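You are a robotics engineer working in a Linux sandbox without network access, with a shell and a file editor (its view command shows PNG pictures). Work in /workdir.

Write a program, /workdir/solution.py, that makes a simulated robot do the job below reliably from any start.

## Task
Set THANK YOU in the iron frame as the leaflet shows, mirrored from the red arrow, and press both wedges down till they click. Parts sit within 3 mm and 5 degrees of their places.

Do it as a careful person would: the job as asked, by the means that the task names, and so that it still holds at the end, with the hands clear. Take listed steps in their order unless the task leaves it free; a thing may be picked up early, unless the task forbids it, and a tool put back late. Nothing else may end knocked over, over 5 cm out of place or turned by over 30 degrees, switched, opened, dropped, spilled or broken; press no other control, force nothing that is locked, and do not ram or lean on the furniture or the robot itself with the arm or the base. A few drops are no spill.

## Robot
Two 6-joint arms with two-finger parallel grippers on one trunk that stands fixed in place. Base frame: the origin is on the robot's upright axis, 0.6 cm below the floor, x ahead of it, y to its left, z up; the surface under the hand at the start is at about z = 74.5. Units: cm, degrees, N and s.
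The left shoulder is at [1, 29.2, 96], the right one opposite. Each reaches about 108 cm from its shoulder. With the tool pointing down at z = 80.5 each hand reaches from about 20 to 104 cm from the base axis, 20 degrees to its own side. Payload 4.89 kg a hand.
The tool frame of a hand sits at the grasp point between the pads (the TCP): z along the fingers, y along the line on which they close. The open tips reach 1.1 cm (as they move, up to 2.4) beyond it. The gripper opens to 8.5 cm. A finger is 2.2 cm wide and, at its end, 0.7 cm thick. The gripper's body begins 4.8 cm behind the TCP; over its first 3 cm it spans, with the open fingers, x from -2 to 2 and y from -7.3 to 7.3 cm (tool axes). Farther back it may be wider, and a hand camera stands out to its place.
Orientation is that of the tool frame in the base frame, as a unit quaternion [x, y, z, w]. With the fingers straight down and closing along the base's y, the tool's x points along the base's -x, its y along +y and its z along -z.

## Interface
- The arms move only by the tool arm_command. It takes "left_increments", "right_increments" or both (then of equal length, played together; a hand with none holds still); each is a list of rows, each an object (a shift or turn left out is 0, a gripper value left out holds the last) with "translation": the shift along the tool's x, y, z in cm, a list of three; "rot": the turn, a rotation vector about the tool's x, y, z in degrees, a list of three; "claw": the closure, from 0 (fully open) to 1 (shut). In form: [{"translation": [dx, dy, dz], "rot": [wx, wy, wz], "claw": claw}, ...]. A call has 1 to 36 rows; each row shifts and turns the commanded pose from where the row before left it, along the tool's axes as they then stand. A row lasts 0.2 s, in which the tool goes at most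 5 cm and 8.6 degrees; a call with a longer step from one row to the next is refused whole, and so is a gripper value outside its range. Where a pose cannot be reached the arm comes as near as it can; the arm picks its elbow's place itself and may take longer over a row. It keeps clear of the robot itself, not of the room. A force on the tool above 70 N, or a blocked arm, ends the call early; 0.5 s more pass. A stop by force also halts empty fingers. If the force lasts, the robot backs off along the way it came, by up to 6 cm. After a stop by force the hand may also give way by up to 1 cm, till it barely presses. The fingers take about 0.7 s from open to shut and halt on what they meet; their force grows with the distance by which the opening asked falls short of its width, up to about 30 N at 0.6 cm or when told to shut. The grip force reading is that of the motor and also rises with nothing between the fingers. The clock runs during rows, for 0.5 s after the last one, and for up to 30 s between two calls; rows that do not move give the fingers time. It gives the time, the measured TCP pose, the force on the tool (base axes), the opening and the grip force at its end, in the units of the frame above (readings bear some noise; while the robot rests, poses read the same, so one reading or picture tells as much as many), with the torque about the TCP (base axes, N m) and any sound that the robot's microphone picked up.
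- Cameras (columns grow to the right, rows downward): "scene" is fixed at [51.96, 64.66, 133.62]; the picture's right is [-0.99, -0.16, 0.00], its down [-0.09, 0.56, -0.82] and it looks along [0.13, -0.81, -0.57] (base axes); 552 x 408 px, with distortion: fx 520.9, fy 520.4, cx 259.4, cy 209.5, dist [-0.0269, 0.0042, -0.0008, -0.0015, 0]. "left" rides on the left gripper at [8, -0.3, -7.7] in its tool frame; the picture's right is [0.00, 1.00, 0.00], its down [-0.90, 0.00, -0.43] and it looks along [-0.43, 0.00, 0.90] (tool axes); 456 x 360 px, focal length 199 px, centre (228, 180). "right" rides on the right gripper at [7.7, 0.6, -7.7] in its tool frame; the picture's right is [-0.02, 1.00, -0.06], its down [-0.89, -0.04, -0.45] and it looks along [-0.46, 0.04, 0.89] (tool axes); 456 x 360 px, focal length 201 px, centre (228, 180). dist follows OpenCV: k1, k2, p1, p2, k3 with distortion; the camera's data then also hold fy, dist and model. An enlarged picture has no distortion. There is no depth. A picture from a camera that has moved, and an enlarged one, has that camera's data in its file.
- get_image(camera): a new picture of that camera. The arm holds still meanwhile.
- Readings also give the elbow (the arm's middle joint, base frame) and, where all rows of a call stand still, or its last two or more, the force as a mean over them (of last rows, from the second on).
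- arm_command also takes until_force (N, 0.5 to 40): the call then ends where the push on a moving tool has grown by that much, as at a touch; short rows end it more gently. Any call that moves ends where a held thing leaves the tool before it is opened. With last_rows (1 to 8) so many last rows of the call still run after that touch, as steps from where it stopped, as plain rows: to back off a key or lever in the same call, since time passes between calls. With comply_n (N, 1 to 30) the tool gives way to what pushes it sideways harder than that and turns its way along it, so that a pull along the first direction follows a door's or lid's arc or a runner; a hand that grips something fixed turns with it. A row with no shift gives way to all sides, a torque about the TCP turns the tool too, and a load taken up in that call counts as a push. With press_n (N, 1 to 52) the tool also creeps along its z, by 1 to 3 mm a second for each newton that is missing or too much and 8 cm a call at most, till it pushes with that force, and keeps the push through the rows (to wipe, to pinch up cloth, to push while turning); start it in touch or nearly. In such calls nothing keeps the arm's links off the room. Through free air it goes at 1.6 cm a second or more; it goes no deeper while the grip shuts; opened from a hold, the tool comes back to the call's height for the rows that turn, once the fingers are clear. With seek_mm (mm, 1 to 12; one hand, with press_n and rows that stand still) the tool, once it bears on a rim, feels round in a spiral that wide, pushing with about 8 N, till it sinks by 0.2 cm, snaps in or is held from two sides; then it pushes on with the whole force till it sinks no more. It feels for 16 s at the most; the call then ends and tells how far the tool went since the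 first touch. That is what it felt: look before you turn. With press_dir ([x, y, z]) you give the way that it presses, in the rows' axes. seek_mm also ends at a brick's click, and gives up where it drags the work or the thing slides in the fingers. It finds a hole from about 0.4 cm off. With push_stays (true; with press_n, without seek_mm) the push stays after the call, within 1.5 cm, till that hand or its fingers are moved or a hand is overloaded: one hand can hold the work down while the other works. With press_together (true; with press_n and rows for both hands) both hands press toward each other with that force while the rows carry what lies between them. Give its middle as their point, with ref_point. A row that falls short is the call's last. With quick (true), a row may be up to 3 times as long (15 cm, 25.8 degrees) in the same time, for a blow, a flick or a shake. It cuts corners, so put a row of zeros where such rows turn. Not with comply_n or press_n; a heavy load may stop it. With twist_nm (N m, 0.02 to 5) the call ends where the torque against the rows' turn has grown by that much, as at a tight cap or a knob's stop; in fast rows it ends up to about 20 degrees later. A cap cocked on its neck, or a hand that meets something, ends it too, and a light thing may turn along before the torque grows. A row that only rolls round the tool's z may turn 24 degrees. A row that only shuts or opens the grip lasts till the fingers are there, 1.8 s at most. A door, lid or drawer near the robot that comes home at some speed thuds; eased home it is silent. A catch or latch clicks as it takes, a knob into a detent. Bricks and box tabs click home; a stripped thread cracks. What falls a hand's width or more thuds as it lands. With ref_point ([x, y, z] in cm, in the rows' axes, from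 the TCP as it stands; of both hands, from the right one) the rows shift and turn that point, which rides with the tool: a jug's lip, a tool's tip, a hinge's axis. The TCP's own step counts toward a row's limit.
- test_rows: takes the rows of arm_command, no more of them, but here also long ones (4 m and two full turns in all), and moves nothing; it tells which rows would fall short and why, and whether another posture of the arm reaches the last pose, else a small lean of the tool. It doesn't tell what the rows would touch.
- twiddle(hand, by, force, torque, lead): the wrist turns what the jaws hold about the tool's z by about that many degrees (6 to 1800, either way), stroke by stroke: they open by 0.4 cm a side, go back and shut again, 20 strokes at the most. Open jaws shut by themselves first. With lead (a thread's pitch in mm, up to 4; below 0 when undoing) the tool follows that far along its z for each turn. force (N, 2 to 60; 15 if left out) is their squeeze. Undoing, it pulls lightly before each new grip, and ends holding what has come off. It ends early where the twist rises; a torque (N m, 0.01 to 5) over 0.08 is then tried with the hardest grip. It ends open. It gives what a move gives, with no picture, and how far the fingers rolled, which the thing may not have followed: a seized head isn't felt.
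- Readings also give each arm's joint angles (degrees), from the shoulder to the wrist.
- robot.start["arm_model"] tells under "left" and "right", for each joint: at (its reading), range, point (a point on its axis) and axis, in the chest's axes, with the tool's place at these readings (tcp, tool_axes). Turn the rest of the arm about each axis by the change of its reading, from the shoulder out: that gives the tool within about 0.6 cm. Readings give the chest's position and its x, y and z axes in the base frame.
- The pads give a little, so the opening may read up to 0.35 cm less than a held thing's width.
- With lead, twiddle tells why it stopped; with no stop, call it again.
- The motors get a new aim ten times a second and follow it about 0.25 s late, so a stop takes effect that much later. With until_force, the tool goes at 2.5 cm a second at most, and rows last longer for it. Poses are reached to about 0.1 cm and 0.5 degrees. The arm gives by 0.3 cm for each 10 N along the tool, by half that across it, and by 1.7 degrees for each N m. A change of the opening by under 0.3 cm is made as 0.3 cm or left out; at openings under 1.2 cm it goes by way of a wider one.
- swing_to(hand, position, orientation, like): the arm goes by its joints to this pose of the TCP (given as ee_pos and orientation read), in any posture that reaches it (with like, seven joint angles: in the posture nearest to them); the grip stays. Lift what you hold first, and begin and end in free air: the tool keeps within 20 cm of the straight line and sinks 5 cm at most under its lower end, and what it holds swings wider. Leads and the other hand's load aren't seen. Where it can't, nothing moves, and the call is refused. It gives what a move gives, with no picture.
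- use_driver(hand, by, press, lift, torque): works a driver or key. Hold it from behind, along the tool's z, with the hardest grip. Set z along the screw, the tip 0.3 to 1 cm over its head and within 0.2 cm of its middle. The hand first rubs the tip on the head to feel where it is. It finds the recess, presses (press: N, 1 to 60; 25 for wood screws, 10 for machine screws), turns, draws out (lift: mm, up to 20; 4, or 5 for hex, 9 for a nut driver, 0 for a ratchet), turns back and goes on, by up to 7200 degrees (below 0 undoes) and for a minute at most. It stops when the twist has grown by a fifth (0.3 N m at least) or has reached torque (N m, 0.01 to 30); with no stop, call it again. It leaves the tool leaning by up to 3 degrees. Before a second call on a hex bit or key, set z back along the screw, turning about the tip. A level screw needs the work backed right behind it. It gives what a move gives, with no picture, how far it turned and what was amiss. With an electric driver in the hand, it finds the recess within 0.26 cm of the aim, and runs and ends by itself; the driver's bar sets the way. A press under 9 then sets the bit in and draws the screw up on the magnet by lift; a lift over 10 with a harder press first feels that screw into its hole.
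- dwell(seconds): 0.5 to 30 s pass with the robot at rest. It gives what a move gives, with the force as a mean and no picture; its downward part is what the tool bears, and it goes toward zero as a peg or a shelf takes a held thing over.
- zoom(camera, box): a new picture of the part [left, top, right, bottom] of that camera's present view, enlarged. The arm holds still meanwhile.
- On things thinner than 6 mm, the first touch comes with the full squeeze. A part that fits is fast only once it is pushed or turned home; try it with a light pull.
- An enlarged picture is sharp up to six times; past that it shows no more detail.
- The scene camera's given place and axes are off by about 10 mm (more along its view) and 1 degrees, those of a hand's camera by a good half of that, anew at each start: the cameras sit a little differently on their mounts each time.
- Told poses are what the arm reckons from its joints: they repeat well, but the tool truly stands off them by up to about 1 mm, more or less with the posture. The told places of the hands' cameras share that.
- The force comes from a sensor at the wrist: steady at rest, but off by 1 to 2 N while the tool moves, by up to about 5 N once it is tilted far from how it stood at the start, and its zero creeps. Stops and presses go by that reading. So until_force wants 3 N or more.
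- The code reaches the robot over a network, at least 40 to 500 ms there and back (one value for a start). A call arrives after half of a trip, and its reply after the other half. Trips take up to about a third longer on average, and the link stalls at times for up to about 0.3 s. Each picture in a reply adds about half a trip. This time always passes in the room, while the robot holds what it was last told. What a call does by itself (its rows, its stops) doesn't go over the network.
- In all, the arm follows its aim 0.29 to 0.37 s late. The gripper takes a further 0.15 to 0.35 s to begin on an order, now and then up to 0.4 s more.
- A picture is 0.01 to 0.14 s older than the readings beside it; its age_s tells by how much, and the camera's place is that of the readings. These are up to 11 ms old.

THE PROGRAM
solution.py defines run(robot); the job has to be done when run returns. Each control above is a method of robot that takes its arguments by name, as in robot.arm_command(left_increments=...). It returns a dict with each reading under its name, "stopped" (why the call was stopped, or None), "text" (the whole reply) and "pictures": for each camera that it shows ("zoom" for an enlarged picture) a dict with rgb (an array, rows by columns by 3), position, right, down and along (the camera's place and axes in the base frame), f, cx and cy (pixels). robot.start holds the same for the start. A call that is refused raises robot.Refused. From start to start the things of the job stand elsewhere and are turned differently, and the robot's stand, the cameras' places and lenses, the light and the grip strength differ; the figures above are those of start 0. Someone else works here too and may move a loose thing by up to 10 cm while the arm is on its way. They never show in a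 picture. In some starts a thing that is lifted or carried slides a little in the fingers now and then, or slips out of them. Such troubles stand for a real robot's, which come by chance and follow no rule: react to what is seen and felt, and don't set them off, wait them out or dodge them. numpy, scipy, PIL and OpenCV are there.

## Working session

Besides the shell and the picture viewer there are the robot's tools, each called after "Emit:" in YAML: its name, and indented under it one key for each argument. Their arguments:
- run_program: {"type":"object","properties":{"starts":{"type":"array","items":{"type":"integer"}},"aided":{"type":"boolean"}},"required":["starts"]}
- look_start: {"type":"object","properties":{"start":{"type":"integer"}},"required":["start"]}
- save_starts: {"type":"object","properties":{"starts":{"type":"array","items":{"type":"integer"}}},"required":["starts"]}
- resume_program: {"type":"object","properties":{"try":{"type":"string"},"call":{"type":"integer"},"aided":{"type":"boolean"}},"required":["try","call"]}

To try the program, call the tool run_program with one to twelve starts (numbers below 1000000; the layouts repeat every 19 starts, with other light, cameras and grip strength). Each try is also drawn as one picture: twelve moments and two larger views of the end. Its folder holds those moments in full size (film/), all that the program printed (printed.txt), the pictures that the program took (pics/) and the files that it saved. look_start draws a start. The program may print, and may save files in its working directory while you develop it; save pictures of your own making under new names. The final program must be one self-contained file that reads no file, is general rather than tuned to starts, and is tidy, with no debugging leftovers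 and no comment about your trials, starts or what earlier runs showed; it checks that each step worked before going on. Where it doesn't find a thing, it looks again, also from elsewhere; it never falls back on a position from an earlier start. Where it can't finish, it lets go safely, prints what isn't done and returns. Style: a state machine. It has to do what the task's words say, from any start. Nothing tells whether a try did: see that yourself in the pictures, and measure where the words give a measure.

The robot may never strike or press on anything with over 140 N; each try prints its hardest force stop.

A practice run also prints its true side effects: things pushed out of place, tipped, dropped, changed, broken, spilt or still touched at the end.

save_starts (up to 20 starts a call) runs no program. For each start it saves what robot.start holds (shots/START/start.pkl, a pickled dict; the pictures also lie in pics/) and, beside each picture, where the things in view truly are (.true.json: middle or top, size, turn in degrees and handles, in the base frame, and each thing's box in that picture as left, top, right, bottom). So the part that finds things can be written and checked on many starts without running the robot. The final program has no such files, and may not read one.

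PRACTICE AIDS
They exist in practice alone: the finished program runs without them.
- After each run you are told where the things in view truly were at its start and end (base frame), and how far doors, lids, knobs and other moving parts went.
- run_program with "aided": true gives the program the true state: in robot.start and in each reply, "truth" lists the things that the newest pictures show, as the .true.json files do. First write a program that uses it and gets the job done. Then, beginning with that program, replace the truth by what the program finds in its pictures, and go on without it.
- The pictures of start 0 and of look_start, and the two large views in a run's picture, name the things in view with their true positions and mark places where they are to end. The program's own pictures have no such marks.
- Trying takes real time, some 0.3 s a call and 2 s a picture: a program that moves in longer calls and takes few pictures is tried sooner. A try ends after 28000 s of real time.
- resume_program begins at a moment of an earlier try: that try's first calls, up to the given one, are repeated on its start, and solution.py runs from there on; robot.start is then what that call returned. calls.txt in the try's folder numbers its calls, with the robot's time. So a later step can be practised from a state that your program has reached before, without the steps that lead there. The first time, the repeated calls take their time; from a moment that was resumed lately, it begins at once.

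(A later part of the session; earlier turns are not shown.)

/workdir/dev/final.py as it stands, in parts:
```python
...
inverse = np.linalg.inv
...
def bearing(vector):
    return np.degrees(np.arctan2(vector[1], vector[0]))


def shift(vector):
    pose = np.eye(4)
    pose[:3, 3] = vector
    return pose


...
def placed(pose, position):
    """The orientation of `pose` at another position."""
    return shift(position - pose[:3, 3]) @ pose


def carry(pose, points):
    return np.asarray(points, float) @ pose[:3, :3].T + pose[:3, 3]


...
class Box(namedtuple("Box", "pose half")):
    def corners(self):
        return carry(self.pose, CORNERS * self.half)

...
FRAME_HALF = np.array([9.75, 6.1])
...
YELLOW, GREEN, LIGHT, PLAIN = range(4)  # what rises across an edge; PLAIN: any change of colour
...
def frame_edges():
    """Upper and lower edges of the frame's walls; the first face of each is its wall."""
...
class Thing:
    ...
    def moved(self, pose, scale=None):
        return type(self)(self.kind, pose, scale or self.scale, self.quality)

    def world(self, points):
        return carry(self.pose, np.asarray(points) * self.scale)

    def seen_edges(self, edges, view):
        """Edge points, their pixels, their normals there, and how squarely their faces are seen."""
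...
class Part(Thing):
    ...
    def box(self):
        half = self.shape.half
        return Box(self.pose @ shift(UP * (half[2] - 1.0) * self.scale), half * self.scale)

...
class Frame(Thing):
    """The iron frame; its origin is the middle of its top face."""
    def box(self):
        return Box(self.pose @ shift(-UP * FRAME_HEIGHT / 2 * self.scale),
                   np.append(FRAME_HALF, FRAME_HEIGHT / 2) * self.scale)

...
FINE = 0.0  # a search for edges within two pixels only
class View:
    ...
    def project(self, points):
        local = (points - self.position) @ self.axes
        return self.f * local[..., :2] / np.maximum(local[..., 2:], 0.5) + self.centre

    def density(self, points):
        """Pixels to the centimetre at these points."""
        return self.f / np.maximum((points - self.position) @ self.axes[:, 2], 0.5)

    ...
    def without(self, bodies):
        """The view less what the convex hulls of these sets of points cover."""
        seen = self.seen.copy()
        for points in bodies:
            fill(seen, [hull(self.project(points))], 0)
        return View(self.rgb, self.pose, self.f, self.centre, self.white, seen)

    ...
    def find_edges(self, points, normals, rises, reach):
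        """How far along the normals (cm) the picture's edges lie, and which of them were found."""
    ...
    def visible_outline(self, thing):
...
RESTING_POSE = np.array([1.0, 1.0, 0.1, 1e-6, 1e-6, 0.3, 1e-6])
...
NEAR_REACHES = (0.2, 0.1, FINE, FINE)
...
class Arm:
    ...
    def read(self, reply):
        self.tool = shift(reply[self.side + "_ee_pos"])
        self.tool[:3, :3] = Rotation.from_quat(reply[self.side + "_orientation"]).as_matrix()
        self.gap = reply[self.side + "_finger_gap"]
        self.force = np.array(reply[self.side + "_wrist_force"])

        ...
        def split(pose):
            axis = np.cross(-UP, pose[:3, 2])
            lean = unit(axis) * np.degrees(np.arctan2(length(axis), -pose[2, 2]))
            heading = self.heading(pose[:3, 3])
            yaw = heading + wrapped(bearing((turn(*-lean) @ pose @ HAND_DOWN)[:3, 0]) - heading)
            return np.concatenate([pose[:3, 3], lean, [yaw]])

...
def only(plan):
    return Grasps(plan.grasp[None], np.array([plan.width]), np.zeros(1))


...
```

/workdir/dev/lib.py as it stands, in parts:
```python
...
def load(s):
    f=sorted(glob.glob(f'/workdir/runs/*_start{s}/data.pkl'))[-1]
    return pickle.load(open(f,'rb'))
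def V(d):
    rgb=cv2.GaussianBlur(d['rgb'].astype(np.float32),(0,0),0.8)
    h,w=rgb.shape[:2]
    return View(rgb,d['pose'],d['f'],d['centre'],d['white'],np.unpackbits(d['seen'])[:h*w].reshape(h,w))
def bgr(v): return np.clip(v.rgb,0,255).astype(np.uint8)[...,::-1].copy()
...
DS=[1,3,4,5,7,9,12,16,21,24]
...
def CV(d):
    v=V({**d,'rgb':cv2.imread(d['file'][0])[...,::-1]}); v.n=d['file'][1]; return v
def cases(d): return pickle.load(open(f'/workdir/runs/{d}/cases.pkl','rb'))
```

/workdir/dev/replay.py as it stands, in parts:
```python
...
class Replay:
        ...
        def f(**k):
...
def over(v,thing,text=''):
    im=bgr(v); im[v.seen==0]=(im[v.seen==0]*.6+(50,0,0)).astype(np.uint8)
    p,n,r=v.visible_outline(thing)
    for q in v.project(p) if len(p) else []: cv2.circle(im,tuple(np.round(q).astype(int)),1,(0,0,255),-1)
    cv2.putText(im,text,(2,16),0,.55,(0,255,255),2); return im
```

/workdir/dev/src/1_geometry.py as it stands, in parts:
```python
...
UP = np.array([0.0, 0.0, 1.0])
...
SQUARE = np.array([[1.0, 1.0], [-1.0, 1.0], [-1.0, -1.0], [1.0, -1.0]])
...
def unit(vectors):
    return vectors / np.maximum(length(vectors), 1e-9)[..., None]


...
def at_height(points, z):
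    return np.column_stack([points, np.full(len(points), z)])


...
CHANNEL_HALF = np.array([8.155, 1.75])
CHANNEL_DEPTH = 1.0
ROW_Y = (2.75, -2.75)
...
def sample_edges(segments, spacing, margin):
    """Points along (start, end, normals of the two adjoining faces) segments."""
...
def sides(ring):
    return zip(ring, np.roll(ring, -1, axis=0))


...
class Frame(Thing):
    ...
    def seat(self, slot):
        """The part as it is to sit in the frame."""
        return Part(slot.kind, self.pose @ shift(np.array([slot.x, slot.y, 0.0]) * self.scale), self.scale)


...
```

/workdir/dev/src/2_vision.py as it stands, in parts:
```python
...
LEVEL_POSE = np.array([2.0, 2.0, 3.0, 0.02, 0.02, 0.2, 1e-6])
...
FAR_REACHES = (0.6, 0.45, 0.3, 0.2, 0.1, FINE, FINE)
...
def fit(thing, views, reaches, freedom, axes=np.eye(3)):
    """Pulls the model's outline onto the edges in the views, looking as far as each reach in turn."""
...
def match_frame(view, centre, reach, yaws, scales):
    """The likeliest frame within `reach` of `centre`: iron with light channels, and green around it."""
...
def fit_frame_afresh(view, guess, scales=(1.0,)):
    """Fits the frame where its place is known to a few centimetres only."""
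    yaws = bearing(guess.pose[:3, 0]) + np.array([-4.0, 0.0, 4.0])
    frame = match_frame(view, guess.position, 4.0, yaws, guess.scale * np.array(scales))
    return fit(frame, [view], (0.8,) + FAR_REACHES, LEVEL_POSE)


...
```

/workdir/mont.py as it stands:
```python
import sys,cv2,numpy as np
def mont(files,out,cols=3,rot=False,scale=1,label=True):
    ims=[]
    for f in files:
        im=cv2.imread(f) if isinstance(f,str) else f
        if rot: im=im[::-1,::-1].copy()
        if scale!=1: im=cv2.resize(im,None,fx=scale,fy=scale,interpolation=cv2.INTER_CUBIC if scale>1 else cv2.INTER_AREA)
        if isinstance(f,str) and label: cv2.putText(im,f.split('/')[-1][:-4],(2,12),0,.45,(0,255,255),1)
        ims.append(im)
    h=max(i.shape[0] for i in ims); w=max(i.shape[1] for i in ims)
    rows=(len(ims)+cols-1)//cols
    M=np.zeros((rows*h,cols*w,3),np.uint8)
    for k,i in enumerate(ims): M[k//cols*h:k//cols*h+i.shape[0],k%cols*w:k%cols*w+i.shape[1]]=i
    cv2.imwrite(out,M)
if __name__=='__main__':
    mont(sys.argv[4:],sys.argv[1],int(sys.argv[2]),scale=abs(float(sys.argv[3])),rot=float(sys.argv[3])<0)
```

View /workdir/start0/pics/000_scene.png

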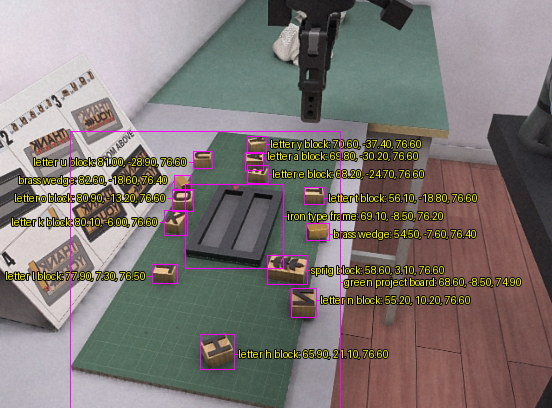

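```bash
cd /workdir && grep -v "joints allow" runs/010_start9/log.txt | cut -c1-150 | sed -n 20,110p
```

```text
[pick] #110 t=285 pic=50 cpu=29 T right 2.139 slot [ 54.33 -12.16  75.77] [-0.    0.    2.19] [0. 0. 0.]
    mismatch pick T 1.150 q 0.000 pic 51 in frame [22.02 -8.89 -0.63]
PRINT Setback in pick: the T does not lie as it did
[recover] #113 t=299 pic=51 cpu=29
    frame q 0.893 moved [-0.   -0.02  0.06] -0.028 pic 53
    recognise 2 T 0.023 0.121 [ 60.21 -15.17  75.77] tilt 0 pic 57
    recognise 2 L 0.136 0.008 [ 69.27 -19.54  75.8 ] tilt 0 pic 59
    recognise 3 L 0.152 0.002 [ 68.98 -18.73  75.82] tilt 0 pic 60
    recognise 4 L 0.155 0.013 [ 69.   -18.74  75.8 ] tilt 0 pic 61
    recognise 5 L 0.324 0.003 [ 69.   -18.74  75.8 ] tilt 0 pic 62
[pick] #138 t=373 pic=62 cpu=39 T right 2.202 slot [ 60.21 -15.17  75.77] [ 0.   -0.    2.19] [  -0.   -0. -180.]
    mismatch pick T 0.019 q 0.938 pic 63 in frame [25.29 -3.16 -0.63]
    feel False way 2.60 went 2.62 F [0.5 0.9 0.1] 
[bring] #144 t=392 pic=63 cpu=39
    mismatch measure_grasp T 0.041 q 0.783 pic 64 in frame [1.69 2.76 4.27]
    grasp change [ 0.03 -0.07 -0.  ] [-0.   -0.46 -0.2 ] gap 3.25/3.24
    frame q 0.906 moved [ 0.08  0.1  -0.09] -0.041 pic 65
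[insert] #147 t=396 pic=65 cpu=39
    feel False way 1.60 went 1.57 F [ 1.6  0.9 -0.5] [-0.45  0.19  1.37]
    mismatch measure_grasp T 0.038 q 0.891 pic 66 in frame [6.13 2.76 1.37]
    grasp change [-0.02 -0.    0.02] [ 0.    0.7  -0.02] gap 3.25/3.24
    frame q 0.728 moved [-0.2  -0.01 -0.02] 0.024 pic 66
    settle 5 [ 0.04 -0.01  0.03] [ 0.11 -0.04 -0.03]
    feel False way 0.99 went 0.95 F [1.2 1.7 0.4] [-0.6  -0.01  0.32]
    feel False way 0.63 went 0.63 F [ 1.   2.1 -0.3] [ 0.02 -0.03  0.24]
[check_seat] #159 t=418 pic=66 cpu=39
    mismatch check_seat T 0.123 q 0.693 pic 67 in frame [6.52 2.62 0.13]
    seated T False [-0.12  0.    0.13] [ 1.96  6.73 -0.58]
PRINT Setback in check_seat: the T does not seem to sit in its place
[recover] #160 t=418 pic=67 cpu=39
    frame q 0.840 moved [ 0.12 -0.08  0.08] 0.080 pic 69
    recognise 2 T 0.152 0.132 [65.13  3.96 76.27] tilt 0 pic 73
    recognise 2 T 0.152 0.132 [65.13  3.96 76.27] tilt 0 pic 73
    recognise 3 T 0.136 0.160 [65.13  3.96 76.31] tilt 0 pic 74
    recognise 4 T 0.120 0.150 [65.14  3.96 76.3 ] tilt 0 pic 75
    recognise 5 T 0.136 0.141 [65.13  3.96 76.3 ] tilt 0 pic 76
    seated T False [-0.25 -0.02 -0.13] [-0.   -0.   -0.26]
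[pick] #181 t=505 pic=76 cpu=92 T left 6.900 slot [65.13  3.96 76.3 ] [-0.    0.    2.74] [0. 0. 0.]
    mismatch pick T 0.038 q 0.844 pic 77 in frame [ 6.32  2.64 -0.07]
    feel False way 2.63 went 2.63 F [0.7 0.5 0.2] 
[bring] #187 t=540 pic=77 cpu=92
    mismatch measure_grasp T 0.053 q 0.755 pic 78 in frame [1.48 2.8  4.29]
    grasp change [ 0.06  0.08 -0.02] [ 0.   -0.56 -0.2 ] gap 3.25/3.24
    frame q 0.916 moved [-0.03  0.07 -0.04] -0.100 pic 79
[insert] #190 t=542 pic=79 cpu=92
    feel False way 1.60 went 1.57 F [ 0.7 -0.1  0.8] [-0.65  0.16  1.33]
    mismatch measure_grasp T 0.067 q 0.835 pic 80 in frame [5.97 2.76 1.35]
    grasp change [ 0.03  0.01 -0.04] [-0.    0.06  0.01] gap 3.25/3.24
    frame q 0.917 moved [ 0.01  0.02 -0.02] 0.053 pic 80
    settle 5 [ 0.07 -0.05 -0.04] [ 0.14  0.32 -0.18]
    feel True way 1.34 went 1.24 F [-0.1  0.2  0.5] [-0.57 -0.02  0.1 ]
    feel False way 0.60 went 0.49 F [0.5 3.2 0.8] [-0.09 -0.03  0.08]
[check_seat] #202 t=566 pic=80 cpu=92
    mismatch check_seat T 0.038 q 0.922 pic 81 in frame [6.61 2.57 0.11]
    seated T True [-0.03 -0.05  0.11] [-0.02 -0.35  0.02]
[pick] #203 t=566 pic=81 cpu=92 H right 2.511 slot [ 50.98 -18.76  75.76] [-0.45  0.    2.19] [0. 0. 0.]
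    mismatch pick H 0.039 q 0.946 pic 82 in frame [ 28.46 -12.65  -0.55]
    feel False way 2.46 went 2.55 F [1.  1.6 0.2] 
[bring] #210 t=585 pic=82 cpu=93
    mismatch measure_grasp H 0.032 q 0.921 pic 83 in frame [-0.78  2.59  3.95]
    grasp change [-0.01  0.01  0.37] [ 0.01  4.54 -0.29] gap 3.25/3.24
    frame q 0.858 moved [ 0.17 -0.01 -0.04] -0.117 pic 84
[insert] #214 t=590 pic=84 cpu=93
    feel False way 1.60 went 1.59 F [ 0.8  1.5 -1. ] [-0.52  0.03  1.29]
    mismatch measure_grasp H 0.039 q 0.935 pic 85 in frame [3.66 2.63 1.32]
    grasp change [-0.01  0.    0.02] [ 0.    0.09 -0.2 ] gap 3.25/3.24
    frame q 0.764 moved [-0.11  0.03 -0.02] 0.091 pic 85
    settle 5 [-0.01 -0.03  0.  ] [0.03 0.24 0.24]
    feel False way 1.20 went 1.19 F [2.  1.  0.2] [-0.59 -0.01  0.11]
    feel False way 0.62 went 0.62 F [ 1.4  3.4 -0.5] [ 0.02 -0.01  0.07]
[check_seat] #226 t=612 pic=85 cpu=93
    mismatch check_seat H 0.055 q 0.902 pic 86 in frame [4.03 2.57 0.09]
    seated H True [-0.1  -0.05  0.09] [-0.25 -0.44 -0.36]
[pick] #227 t=612 pic=86 cpu=93 A left 2.300 slot [53.13 36.3  75.78] [-0.45  0.    2.19] [0. 0. 0.]
    mismatch pick A 0.036 q 0.868 pic 87 in frame [-26.45  -8.19  -0.45]
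    feel False way 2.54 went 2.56 F [0.4 0.7 0.8] 
[bring] #234 t=630 pic=87 cpu=93
PRINT Setback in bring: stopped in row 11 (left hand): the held thing left the tool; the commanded pose is now the measured one
[recover] #235 t=634 pic=87 cpu=93
    frame q 0.858 moved [-0.03 -0.09  0.06] -0.002 pic 89
    recognise 2 A 0.036 0.250 [58.67 25.91 75.81] tilt 0 pic 93
    recognise 2 A 0.036 0.260 [58.67 25.92 75.81] tilt 0 pic 97
[pick] #257 t=680 pic=97 cpu=97 A left 2.426 slot [58.67 25.92 75.81] [-0.45  0.    2.19] [0. 0. 0.]
    mismatch pick A 0.028 q 0.912 pic 98 in frame [-15.89  -2.98  -0.48]
    feel False way 2.60 went 2.68 F [0.3 0.2 1. ] 
[bring] #263 t=697 pic=98 cpu=97
    mismatch measure_grasp A 0.043 q 0.826 pic 99 in frame [-3.66  2.49  4.21]
    grasp change [-0.05 -0.07  0.03] [-0.   -0.57  0.04] gap 3.25/3.24
    frame q 0.840 moved [-0.05  0.06  0.02] -0.103 pic 100
[insert] #266 t=700 pic=100 cpu=97
    feel False way 1.60 went 1.58 F [ 1.2  0.6 -0.2] [-0.57 -0.    1.24]
```

```bash
cd /workdir && grep -E "^\[|PRINT" runs/010_start9/log.txt | cut -c1-90 | sed -n 20,140p
```

```text
[check_seat] #226 t=612 pic=85 cpu=93
[pick] #227 t=612 pic=86 cpu=93 A left 2.300 slot [53.13 36.3  75.78] [-0.45  0.    2.19] 
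[bring] #234 t=630 pic=87 cpu=93
PRINT Setback in bring: stopped in row 11 (left hand): the held thing left the tool; the c
[recover] #235 t=634 pic=87 cpu=93
[pick] #257 t=680 pic=97 cpu=97 A left 2.426 slot [58.67 25.92 75.81] [-0.45  0.    2.19] 
[bring] #263 t=697 pic=98 cpu=97
[insert] #266 t=700 pic=100 cpu=97
[check_seat] #278 t=722 pic=101 cpu=97
[pick] #279 t=722 pic=102 cpu=97 N left 2.512 slot [45.6  11.   75.37] [-0.45  0.    2.19]
[bring] #285 t=737 pic=103 cpu=97
PRINT Setback in bring: the frame is not where it was
[recover] #288 t=740 pic=105 cpu=97
[set_down] #298 t=760 pic=109 cpu=98
[pick] #305 t=777 pic=110 cpu=98 N left 2.404 slot [51.47 10.53 75.88] [-0.45  0.    2.19]
[bring] #311 t=789 pic=111 cpu=98
PRINT Setback in bring: the frame is not where it was
[recover] #314 t=792 pic=113 cpu=99
[set_down] #324 t=812 pic=117 cpu=99
[pick] #331 t=829 pic=118 cpu=99 N left 2.404 slot [51.47 10.53 75.88] [-0.45  0.    2.19]
[bring] #337 t=841 pic=119 cpu=99
PRINT Setback in bring: the frame is not where it was
[recover] #340 t=844 pic=121 cpu=100
[set_down] #350 t=864 pic=125 cpu=100
[pick] #357 t=880 pic=126 cpu=100 N left 2.404 slot [51.47 10.53 75.88] [-0.45  0.    2.19
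[bring] #363 t=891 pic=127 cpu=100
PRINT Setback in bring: the frame is not where it was
[recover] #366 t=894 pic=129 cpu=101
[set_down] #376 t=914 pic=133 cpu=101
[pick] #383 t=930 pic=134 cpu=101 N left 2.404 slot [51.47 10.53 75.88] [-0.45  0.    2.19
[bring] #389 t=942 pic=135 cpu=101
PRINT Setback in bring: the frame is not where it was
[recover] #392 t=945 pic=137 cpu=102
[set_down] #402 t=965 pic=141 cpu=102
[pick] #409 t=982 pic=142 cpu=102 N left 2.403 slot [51.47 10.53 75.88] [-0.45  0.    2.19
[bring] #415 t=994 pic=143 cpu=102
PRINT Setback in bring: the frame is not where it was
[recover] #418 t=996 pic=145 cpu=103
[set_down] #428 t=1016 pic=149 cpu=103
[pick] #435 t=1033 pic=150 cpu=103 N left 2.404 slot [51.47 10.53 75.88] [-0.45  0.    2.1
[bring] #441 t=1045 pic=151 cpu=103
PRINT Setback in bring: the frame is not where it was
[recover] #444 t=1047 pic=153 cpu=104
[set_down] #454 t=1067 pic=157 cpu=104
[pick] #461 t=1084 pic=158 cpu=104 N left 2.404 slot [51.47 10.53 75.88] [-0.45  0.    2.1
[bring] #467 t=1096 pic=159 cpu=104
PRINT Setback in bring: the frame is not where it was
[recover] #470 t=1098 pic=161 cpu=105
[set_down] #480 t=1119 pic=165 cpu=105
[pick] #487 t=1136 pic=166 cpu=105 N left 2.404 slot [51.47 10.53 75.88] [-0.45  0.    2.1
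[bring] #493 t=1147 pic=167 cpu=105
PRINT Setback in bring: the frame is not where it was
[recover] #496 t=1150 pic=169 cpu=106
[set_down] #506 t=1169 pic=173 cpu=106
[pick] #513 t=1186 pic=174 cpu=106 N left 2.404 slot [51.47 10.53 75.88] [-0.45  0.    2.1
[bring] #519 t=1198 pic=175 cpu=107
PRINT Setback in bring: the frame is not where it was
[recover] #522 t=1200 pic=177 cpu=107
[set_down] #532 t=1220 pic=181 cpu=107
[pick] #539 t=1237 pic=182 cpu=107 N left 2.404 slot [51.47 10.53 75.88] [-0.45  0.    2.1
[bring] #545 t=1248 pic=183 cpu=108
PRINT Setback in bring: the frame is not where it was
[recover] #548 t=1251 pic=185 cpu=108
[set_down] #558 t=1271 pic=189 cpu=108
[pick] #565 t=1287 pic=190 cpu=108 N left 2.404 slot [51.47 10.53 75.88] [-0.45  0.    2.1
[bring] #571 t=1299 pic=191 cpu=109
[insert] #574 t=1302 pic=193 cpu=109
[check_seat] #586 t=1323 pic=194 cpu=109
[pick] #587 t=1323 pic=195 cpu=109 K left 2.660 slot [72.32 17.05 75.81] [-0.45  0.    2.1
[bring] #593 t=1337 pic=196 cpu=109
[insert] #596 t=1341 pic=198 cpu=109
[check_seat] #604 t=1358 pic=199 cpu=109
[pick] #605 t=1358 pic=200 cpu=109 Y left 3.351 slot [45.39 31.29 75.45] [ 0.   -0.    2.1
[bring] #611 t=1372 pic=201 cpu=109
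[insert] #614 t=1376 pic=203 cpu=110
[check_seat] #626 t=1398 pic=204 cpu=110
PRINT Setback in check_seat: the Y does not seem to sit in its place
[recover] #627 t=1398 pic=205 cpu=110
[pick] #646 t=1480 pic=214 cpu=161 O right 3.298 slot [ 69.64 -19.06  75.76] [ 0.   -0.   
[bring] #653 t=1518 pic=215 cpu=161
[insert] #656 t=1521 pic=217 cpu=161
[check_seat] #665 t=1540 pic=218 cpu=161
[pick] #666 t=1540 pic=219 cpu=161 U left 4.094 slot [ 76.14 -10.29  75.73] [-0.45  0.    
[bring] #673 t=1561 pic=220 cpu=161
[insert] #676 t=1564 pic=222 cpu=162
[check_seat] #688 t=1587 pic=223 cpu=162
[pick] #689 t=1587 pic=224 cpu=162 sprig left 2.954 slot [56.23 46.15 75.46] [-0.    0.   
[bring] #695 t=1602 pic=225 cpu=162
PRINT Setback in bring: the frame is not where it was
[recover] #698 t=1605 pic=227 cpu=162
[set_down] #712 t=1635 pic=233 cpu=175
[pick] #719 t=1662 pic=234 cpu=175 sprig left 2.805 slot [59.78 26.91 75.88] [-0.    0.   
[bring] #725 t=1673 pic=235 cpu=175
PRINT Setback in bring: the frame is not where it was
[recover] #728 t=1677 pic=237 cpu=175
[set_down] #738 t=1697 pic=241 cpu=176
[pick] #745 t=1713 pic=242 cpu=176 sprig left 2.804 slot [59.78 26.91 75.88] [-0.    0.   
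[bring] #751 t=1725 pic=243 cpu=176
PRINT Setback in bring: the frame is not where it was
[recover] #754 t=1728 pic=245 cpu=176
[set_down] #768 t=1758 pic=251 cpu=189
[pick] #775 t=1786 pic=252 cpu=189 sprig left 2.804 slot [59.78 26.91 75.88] [-0.    0.   
[bring] #781 t=1797 pic=253 cpu=189
PRINT Setback in bring: the frame is not where it was
[recover] #784 t=1801 pic=255 cpu=189
[set_down] #794 t=1821 pic=259 cpu=190
[pick] #801 t=1837 pic=260 cpu=190 sprig left 2.804 slot [59.78 26.91 75.88] [-0.    0.   
[bring] #807 t=1848 pic=261 cpu=190
[insert] #810 t=1851 pic=263 cpu=190
[check_seat] #822 t=1873 pic=264 cpu=190
[inspect] #823 t=1873 pic=265 cpu=191
PRINT Setback in inspect: the T does not seem to sit in its place
[recover] #827 t=1881 pic=267 cpu=191
[search] #875 t=2328 pic=291 cpu=533
[search] #1136 t=3883 pic=416 cpu=1334
[search] #1405 t=5394 pic=544 cpu=2109
[search] #1693 t=6998 pic=682 cpu=2916
[give_up] #1693 t=6998 pic=682 cpu=2916
PRINT Not done. Not in the frame: T, H, A, N, K, wedge, wedge; wedges that clicked: 0 of 2
```

```bash
cd /workdir && python3 - <<'E'
exec(open('dev/lib.py').read())
fs=sorted(glob.glob('runs/010_start9/pics/*_zoom.png'),key=lambda f:int(f.split('/')[-1].split('_')[0]))
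mont([fs[i-1] for i in (65,66,67,105,193,194,204,205,227,264,266,267)],'tmp/a.png',3)
E
```

```text
(no output)
```

View /workdir/tmp/a.png

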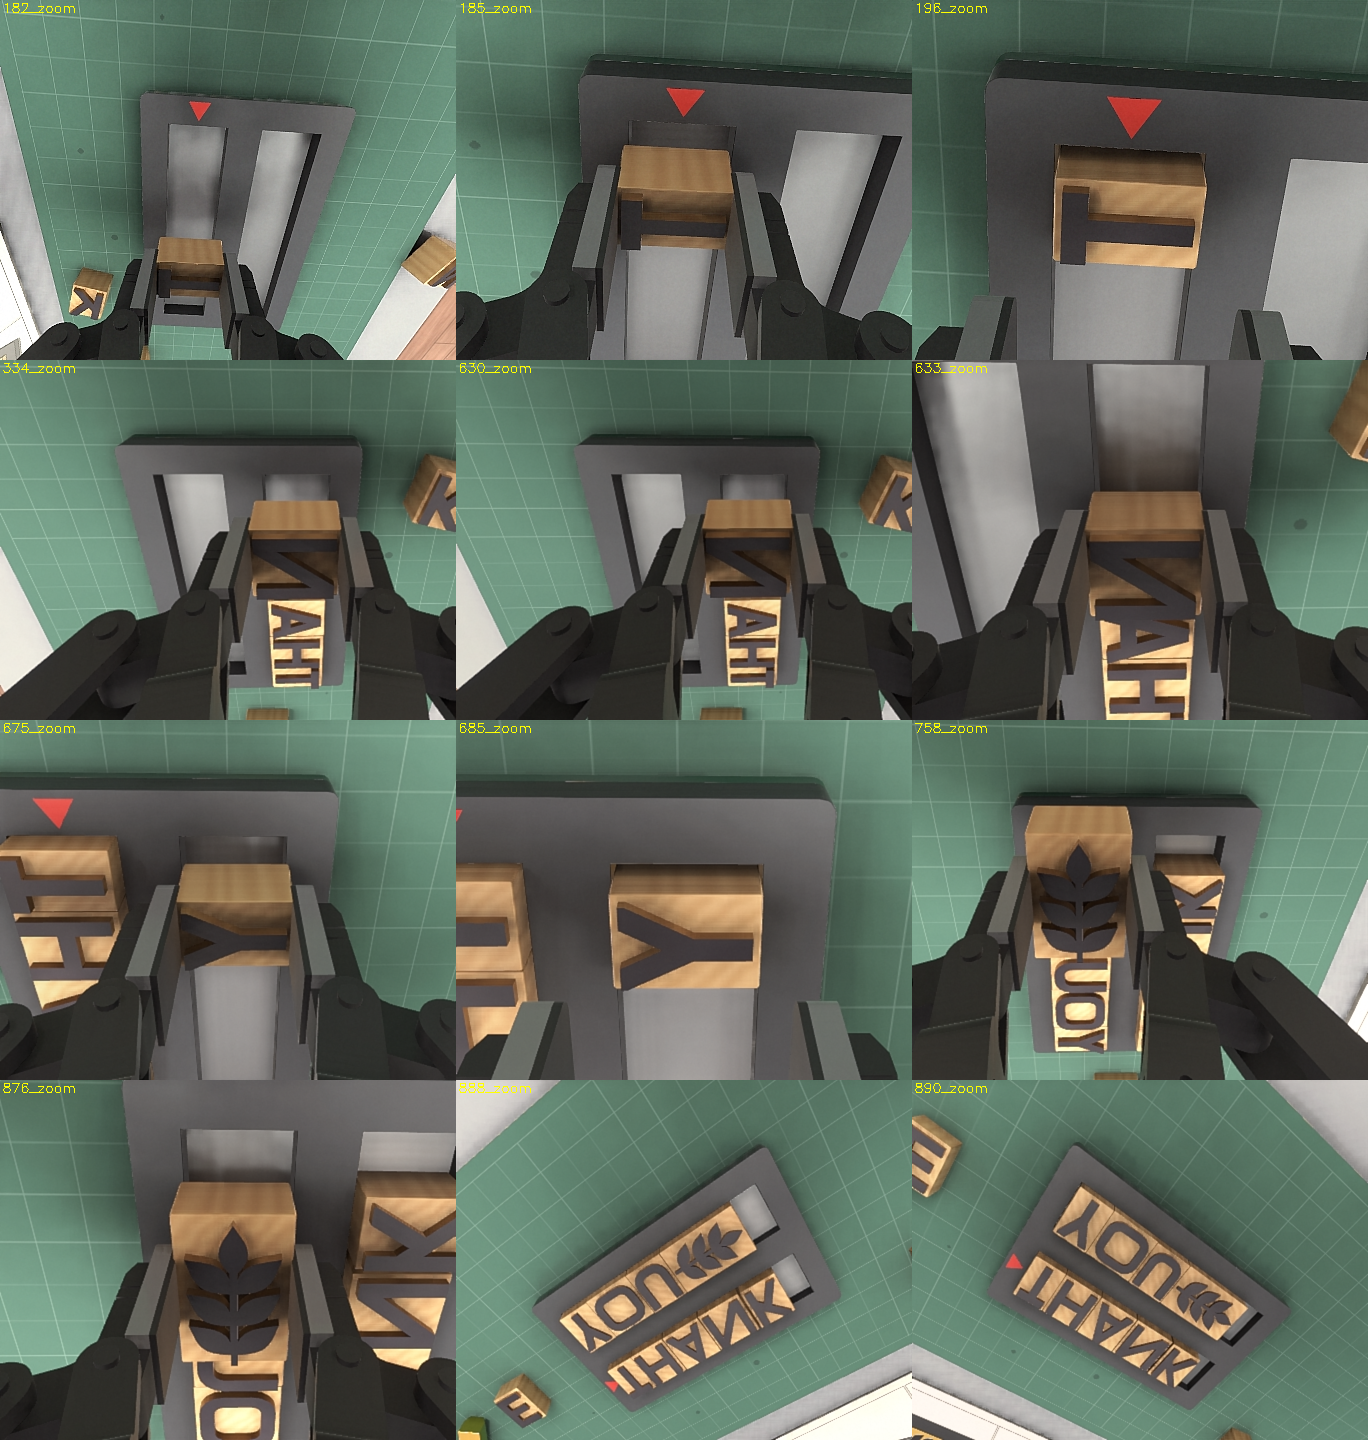

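```bash
cd /workdir && cat > tmp/ed.py <<'E'
import re,sys
def sub(f,a,b,n=1):
    p='/workdir/dev/src/'+f if f[0].isdigit() else '/workdir/dev/'+f
    s=open(p).read()
    assert s.count(a)==n,(f,s.count(a),a[:80])
    open(p,'w').write(s.replace(a,b))
def between(f,a,b,new):
    p='/workdir/dev/src/'+f if f[0].isdigit() else '/workdir/dev/'+f
    s=open(p).read()
    assert s.count(a)==1,(f,s.count(a),a)
    i=s.index(a); j=s.index(b,i+len(a)) if b else len(s)
    open(p,'w').write(s[:i]+new+s[j:])
E
python3 - <<'E'
exec(open('/workdir/tmp/ed.py').read())
between('2_vision.py','def fit_frame_afresh','def turned_to_arrow','''def fit_frame_afresh(view, guess):
    """Fits the frame where its place and its distance are known to a few centimetres only."""
    yaws = bearing(guess.pose[:3, 0]) + np.array([-4.0, 0.0, 4.0])
    match = match_frame(view, guess.position, 4.5, yaws, guess.scale * np.linspace(0.84, 1.16, 11))
    position = view.position + (match.position - view.position) * guess.scale / match.scale
    return fit(guess.moved(placed(match.pose, position)), [view], (0.8,) + FAR_REACHES, LEVEL_POSE)


''')
E
python3 - <<'E'
exec(open('/workdir/dev/lib.py').read())
for r in ('010_start7','010_start9'):
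    for c in cases(r):
        if c['c']=='afresh':
            v=CV(c['views'][0]); t=time.time(); f=fit_frame_afresh(v,c['guess'])
            if v.n<15: print(r,v.n,'old q %.2f new q %.2f'%(c['r'].quality,f.quality),f.position,'%.2f'%f.scale,c['guess'].position,'%.2fs'%(time.time()-t))
E
```

```text
010_start7 2 old q 0.97 new q 0.97 [68.13  4.12 80.45] 1.00 [69.67  4.   76.5 ] 0.25s
010_start7 3 old q 0.45 new q 0.94 [70.2   3.56 74.09] 1.10 [68.73  4.68 76.97] 0.24s
010_start7 4 old q 0.50 new q 0.91 [70.    4.03 74.68] 1.10 [68.73  4.68 76.97] 0.14s
010_start7 5 old q 0.37 new q 0.88 [70.18  3.23 74.84] 1.10 [68.73  4.68 76.97] 0.12s
010_start7 6 old q 0.77 new q 0.92 [69.15  3.45 74.38] 1.10 [68.73  4.68 76.97] 0.11s
010_start7 7 old q 0.90 new q 0.90 [69.11  3.66 74.67] 1.10 [68.73  4.68 76.97] 0.12s
010_start7 8 old q 0.92 new q 0.93 [69.61  4.13 74.65] 1.10 [68.73  4.68 76.97] 0.11s
010_start7 10 old q 0.96 new q 0.97 [68.11  4.11 80.46] 1.00 [69.67  4.   76.5 ] 0.11s
010_start7 11 old q 0.42 new q 0.94 [70.22  3.55 74.1 ] 1.10 [68.72  4.67 76.97] 0.11s
010_start7 12 old q 0.50 new q 0.92 [69.99  4.03 74.69] 1.10 [68.72  4.67 76.97] 0.11s
010_start7 13 old q 0.36 new q 0.88 [70.16  3.23 74.83] 1.10 [68.72  4.67 76.97] 0.11s
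010_start7 14 old q 0.77 new q 0.94 [69.16  3.42 74.39] 1.10 [68.72  4.67 76.97] 0.12s
010_start9 2 old q 0.86 new q 0.86 [63.62 11.71 74.62] 1.00 [63.33 10.   76.5 ] 0.12s
010_start9 3 old q 0.91 new q 0.91 [62.12 10.49 75.98] 0.95 [63.17 11.3  76.64] 0.12s
010_start9 4 old q 0.88 new q 0.88 [62.2  10.52 75.88] 0.95 [63.17 11.3  76.64] 0.13s
010_start9 5 old q 0.90 new q 0.91 [62.16 10.54 75.91] 0.95 [63.17 11.3  76.64] 0.12s
010_start9 6 old q 0.92 new q 0.92 [62.54 10.47 75.93] 0.95 [63.17 11.3  76.64] 0.11s
010_start9 7 old q 0.91 new q 0.91 [61.93 10.5  76.07] 0.95 [63.17 11.3  76.64] 0.12s
010_start9 8 old q 0.86 new q 0.86 [61.97 10.   75.95] 0.95 [63.17 11.3  76.64] 0.12s
010_start9 9 old q 0.92 new q 0.92 [63.49 10.72 76.93] 0.95 [62.28 10.22 76.37] 0.12s
010_start9 10 old q 0.93 new q 0.93 [63.47 10.84 76.87] 0.95 [62.28 10.22 76.37] 0.12s
010_start9 11 old q 0.92 new q 0.93 [63.4  10.69 76.94] 0.95 [62.28 10.22 76.37] 0.12s
010_start9 12 old q 0.92 new q 0.91 [62.94  8.87 76.57] 0.95 [62.28 10.22 76.37] 0.13s
010_start9 13 old q 0.94 new q 0.93 [63.57 10.65 76.2 ] 0.95 [62.28 10.22 76.37] 0.12s
010_start9 14 old q 0.95 new q 0.95 [61.99 11.45 76.64] 0.95 [62.28 10.22 76.37] 0.11s
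```

```bash
cd /workdir && python3 - <<'E'
exec(open('/workdir/dev/lib.py').read())
ims=[]
for c in cases('010_start9'):
    if c['c']=='track':
        vs=[CV(v) for v in c['views']]
        covers=[p.box().corners() for p in c['others']]
        ms=[v.without(covers) for v in vs]
        f=fit(c['guess'],ms,FAR_REACHES,RESTING_POSE); g=fit(c['guess'],ms,NEAR_REACHES,RESTING_POSE)
        print(c['by'],vs[0].n,'%.2f %.2f'%(f.quality,g.quality),carry(inverse(c['guess'].pose),f.position),carry(inverse(c['guess'].pose),g.position))
        if vs[0].n in (66,85,105,101):
            v=ms[0]; p,n,r=v.visible_outline(f); miss,found=v.find_edges(p,n,r,FINE)
            im=bgr(v); im[v.seen==0]=(im[v.seen==0]*.6+(50,0,0)).astype(np.uint8)
            ok=found&(np.abs(miss)<np.maximum(.03,1.2/v.density(p)))
            for q,o in zip(v.project(p),ok): cv2.circle(im,tuple(np.round(q).astype(int)),1,(0,255,0) if o else (0,0,255),-1)
            ims+=[im]
mont(ims,'tmp/a.png',2,scale=1.6)
E
```

```text
survey 23 0.88 0.89 [-0.04 -0.04  0.09] [-0.04 -0.04  0.09]
recover 52 0.89 0.89 [-0.   -0.02  0.06] [-0.   -0.02  0.06]
bring 65 0.91 0.91 [ 0.08  0.1  -0.09] [ 0.08  0.1  -0.09]
insert 66 0.73 0.73 [-0.2  -0.01 -0.02] [-0.2  -0.01 -0.03]
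recover 68 0.84 0.84 [ 0.12 -0.08  0.08] [ 0.12 -0.08  0.08]
bring 79 0.92 0.92 [-0.03  0.07 -0.04] [-0.03  0.07 -0.04]
insert 80 0.92 0.92 [ 0.01  0.02 -0.02] [ 0.01  0.02 -0.02]
bring 84 0.86 0.85 [ 0.17 -0.01 -0.04] [ 0.17 -0.01 -0.04]
insert 85 0.76 0.77 [-0.11  0.03 -0.02] [-0.12  0.03 -0.01]
recover 88 0.86 0.86 [-0.03 -0.09  0.06] [-0.03 -0.09  0.06]
bring 100 0.84 0.84 [-0.05  0.06  0.02] [-0.05  0.06  0.02]
insert 101 0.91 0.92 [ 0.07  0.01 -0.02] [ 0.07  0.01 -0.02]
bring 105 0.59 0.58 [ 0.09 -0.02  0.01] [ 0.09 -0.02  0.01]
recover 106 0.84 0.84 [-0.02 -0.07  0.04] [-0.02 -0.07  0.04]
bring 113 0.54 0.55 [ 0.05  0.06 -0.01] [ 0.04  0.06 -0.01]
recover 114 0.89 0.89 [ 0.   -0.01  0.01] [ 0.   -0.01  0.01]
```

View /workdir/tmp/a.png

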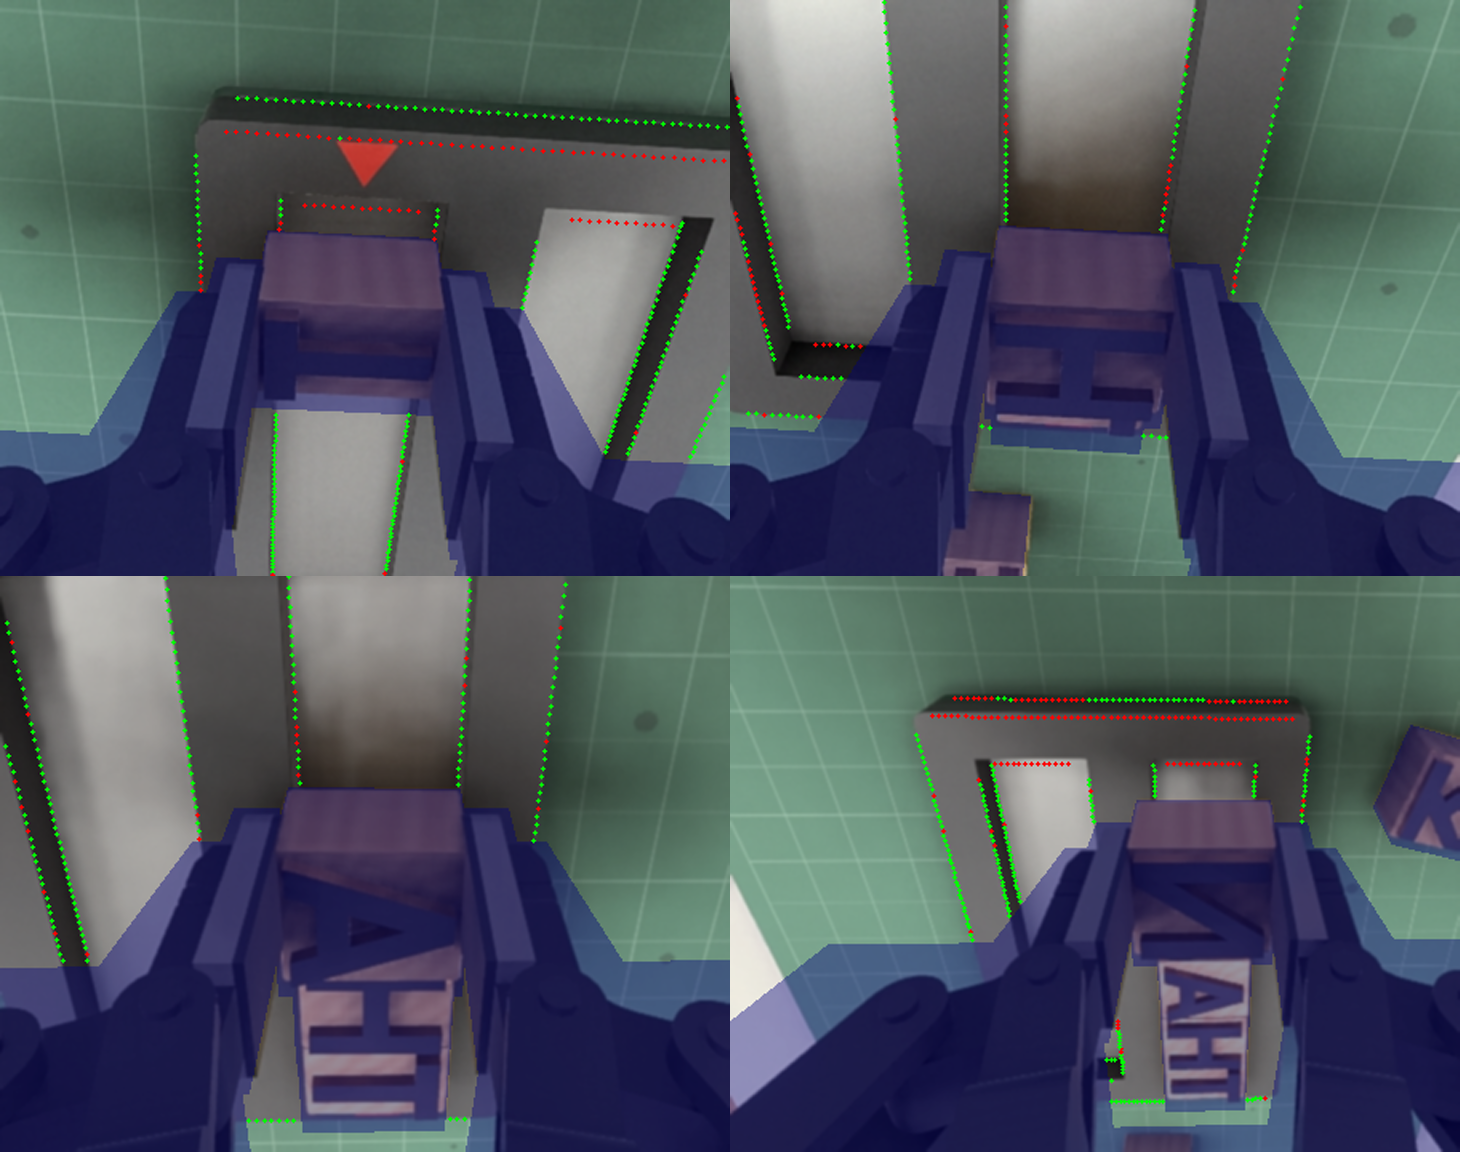

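```bash
cd /workdir && python3 - <<'E'
exec(open('/workdir/dev/lib.py').read())
D=load(1); print(D.keys()); print(D['cal'][0].keys(), len(D['cal']))
E
cat > tmp/fr.py <<'E'
exec(open('/workdir/dev/lib.py').read())
MODE='A'
def outline(self, view):
    edges = frame_edges()
    points, pixels, normals, facing = self.seen_edges(edges, view)
    wall = facing[:, 0]
    outward = view.project(self.world(edges.points + 0.01 * edges.faces[:, 0])) - pixels
    normals = normals * np.sign((normals * outward).sum(axis=1))[:, None]
    top = edges.points[:, 2] == 0
    outer = (np.abs(edges.points[:, :2]) > FRAME_HALF - 0.01).any(axis=1)
    border = np.where(top, wall < -0.02, wall > 0.02)
    keep = border | (top & (wall > 0.25))
    rises = np.where(border, np.where(outer, GREEN, LIGHT), PLAIN)
    if MODE!='A': rises[outer&~top]=LIGHT
    if MODE in 'CD': rises[~border]=LIGHT; normals[~border]*=-1
    if MODE in 'DE': keep&=top|~outer
    return points[keep], normals[keep], rises[keep]
Frame.outline=outline
rng=np.random.default_rng(0)
def ev(name,items):
    global MODE
    out=[]
    for MODE in 'ABCDE':
        Q=[];S=[];rng=np.random.default_rng(0)
        for vs,g in items:
            P=[]
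            for k in range(4):
                f=fit(g.moved(shift([*rng.uniform(-.35,.35,2),0])@g.pose),vs,FAR_REACHES,RESTING_POSE); Q.append(f.quality); P.append(f.position)
            S.append(np.ptp(P,axis=0).max())
        out.append('%s q %.2f min %.2f sp %.2f'%(MODE,np.mean(Q),min(Q),max(S)))
    print(name,' | '.join(out))
it=[]
for c in cases('010_start9'):
    if c['c']=='track':
        covers=[p.box().corners() for p in c['others']]
        it.append(([CV(v).without(covers) for v in c['views']],c['guess']))
ev('run9',it)
for s in DS:
    D=load(s); it=[]
    for d in D['cal'][2:]:
        v=V(d); MODE='A'; g=fit_frame_afresh(v,Frame('frame',*D['frame'])) if 'frame' in D else None
        it.append(([v],g))
    ev(s,it)
E
python3 tmp/fr.py
```

```text
dict_keys(['cal', 'scan', 'leaf', 'look', 'frame'])
dict_keys(['rgb', 'pose', 'f', 'centre', 'white', 'seen', 'side', 'truth']) 14
run9 A q 0.82 min 0.52 sp 0.01 | B q 0.87 min 0.76 sp 0.01 | C q 0.87 min 0.79 sp 0.00 | D q 0.90 min 0.79 sp 0.00 | E q 0.90 min 0.76 sp 0.01
1 A q 0.92 min 0.70 sp 0.00 | B q 0.92 min 0.70 sp 0.00 | C q 0.92 min 0.71 sp 0.00 | D q 0.93 min 0.80 sp 0.00 | E q 0.93 min 0.80 sp 0.00
3 A q 0.94 min 0.85 sp 0.00 | B q 0.93 min 0.83 sp 0.00 | C q 0.94 min 0.86 sp 0.00 | D q 0.94 min 0.86 sp 0.00 | E q 0.94 min 0.85 sp 0.00
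4 A q 0.96 min 0.92 sp 0.00 | B q 0.95 min 0.92 sp 0.00 | C q 0.96 min 0.92 sp 0.00 | D q 0.96 min 0.92 sp 0.00 | E q 0.96 min 0.92 sp 0.00
5 A q 0.91 min 0.52 sp 0.02 | B q 0.91 min 0.53 sp 0.03 | C q 0.92 min 0.53 sp 0.03 | D q 0.92 min 0.51 sp 0.02 | E q 0.92 min 0.51 sp 0.01
7 A q 0.95 min 0.87 sp 0.00 | B q 0.95 min 0.88 sp 0.00 | C q 0.95 min 0.87 sp 0.00 | D q 0.96 min 0.89 sp 0.00 | E q 0.96 min 0.88 sp 0.00
9 A q 0.96 min 0.88 sp 0.00 | B q 0.93 min 0.80 sp 0.01 | C q 0.95 min 0.88 sp 0.00 | D q 0.96 min 0.92 sp 0.00 | E q 0.96 min 0.92 sp 0.01
12 A q 0.96 min 0.91 sp 0.00 | B q 0.95 min 0.86 sp 0.00 | C q 0.95 min 0.89 sp 0.00 | D q 0.95 min 0.90 sp 0.00 | E q 0.96 min 0.90 sp 0.00
16 A q 0.87 min 0.22 sp 0.39 | B q 0.88 min 0.39 sp 0.39 | C q 0.87 min 0.32 sp 0.40 | D q 0.90 min 0.49 sp 0.39 | E q 0.88 min 0.25 sp 0.39
21 A q 0.96 min 0.91 sp 0.00 | B q 0.96 min 0.91 sp 0.00 | C q 0.96 min 0.91 sp 0.00 | D q 0.96 min 0.91 sp 0.00 | E q 0.96 min 0.92 sp 0.00
24 A q 0.89 min 0.39 sp 0.00 | B q 0.88 min 0.35 sp 0.51 | C q 0.88 min 0.22 sp 0.49 | D q 0.89 min 0.32 sp 0.01 | E q 0.89 min 0.31 sp 0.01
```

```bash
cd /workdir && python3 - <<'E'
exec(open('/workdir/tmp/ed.py').read())
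between('1_geometry.py','def frame_edges','class Thing','''def frame_edges():
    """The upper edges of the frame's walls, and the lower ones in the channels; the first face is the wall."""
    rings = [(at_height(SQUARE * FRAME_HALF, 0.0), 1)]
    rings += [(at_height(SQUARE * CHANNEL_HALF + (0, y), z), -1) for y in ROW_Y for z in (0.0, -CHANNEL_DEPTH)]
    return sample_edges([(a, b, (outward * unit(np.cross(b - a, UP)), UP))
                         for ring, outward in rings for a, b in sides(ring)], 0.2, 0.5)


''')
between('1_geometry.py','''        wall = facing[:, 0]''','''    def seat(self''','''        wall = facing[:, 0]
        top = edges.points[:, 2] == 0
        outer = (np.abs(edges.points[:, :2]) > FRAME_HALF - 0.01).any(axis=1)
        crease = top & (wall > 0.25)
        keep = crease | np.where(top, wall < -0.02, wall > 0.02)
        outward = view.project(self.world(edges.points + 0.01 * edges.faces[:, 0])) - pixels
        normals = np.where((((normals * outward).sum(axis=1) > 0) != crease)[:, None], normals, -normals)
        return points[keep], normals[keep], np.where(outer & ~crease, GREEN, LIGHT)[keep]

''')
E
python3 - <<'E'
exec(open('/workdir/dev/lib.py').read())
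ims=[]
for s in DS:
    D=load(s); Q=[]
    for d in D['cal'][2:]:
        v=V(d); g=fit_frame_afresh(v,Frame('frame',*D['frame'])); Q.append(g.quality)
        if g.quality<.8: ims.append(over(v,g,'%d %.2f'%(s,g.quality)))
    print(s,np.array(Q))
mont(ims,'tmp/a.png',3)
E
```

```text
1 [0.94 0.93 0.93 0.97 0.97 0.99 0.97 0.96 0.98 0.94 0.92 0.94]
3 [0.95 0.86 0.96 0.98 0.99 0.97 0.97 0.96 0.98 0.94 0.94 0.92]
4 [0.95 0.98 0.94 0.98 0.93 0.98 0.93 0.95 0.95 0.98]
5 [0.95 0.98 1.   1.   0.96 0.99 0.97 0.99 0.95 0.87]
7 [0.89 0.95 0.99 0.99 0.97 0.98 0.97 0.97 0.98 0.99 0.95 0.93]
9 [0.92 0.97 0.99 1.   0.97 0.97 0.98 0.99 0.98 0.96 0.94 0.98]
12 [0.93 0.94 0.96 0.99 0.99 0.98 0.98 0.96 0.98 0.97 0.93 0.95]
16 [0.99 0.96 0.92 0.87 0.97 0.99 0.98 0.91 0.97 0.48 0.99 0.98]
21 [0.92 0.98 0.98 0.99 0.93 0.94 0.97 0.99 0.98 0.98 0.96 0.96]
24 [0.95 0.91 0.94 0.97 0.99 0.99 0.98 0.99 0.95 1.   0.98 0.91]
```

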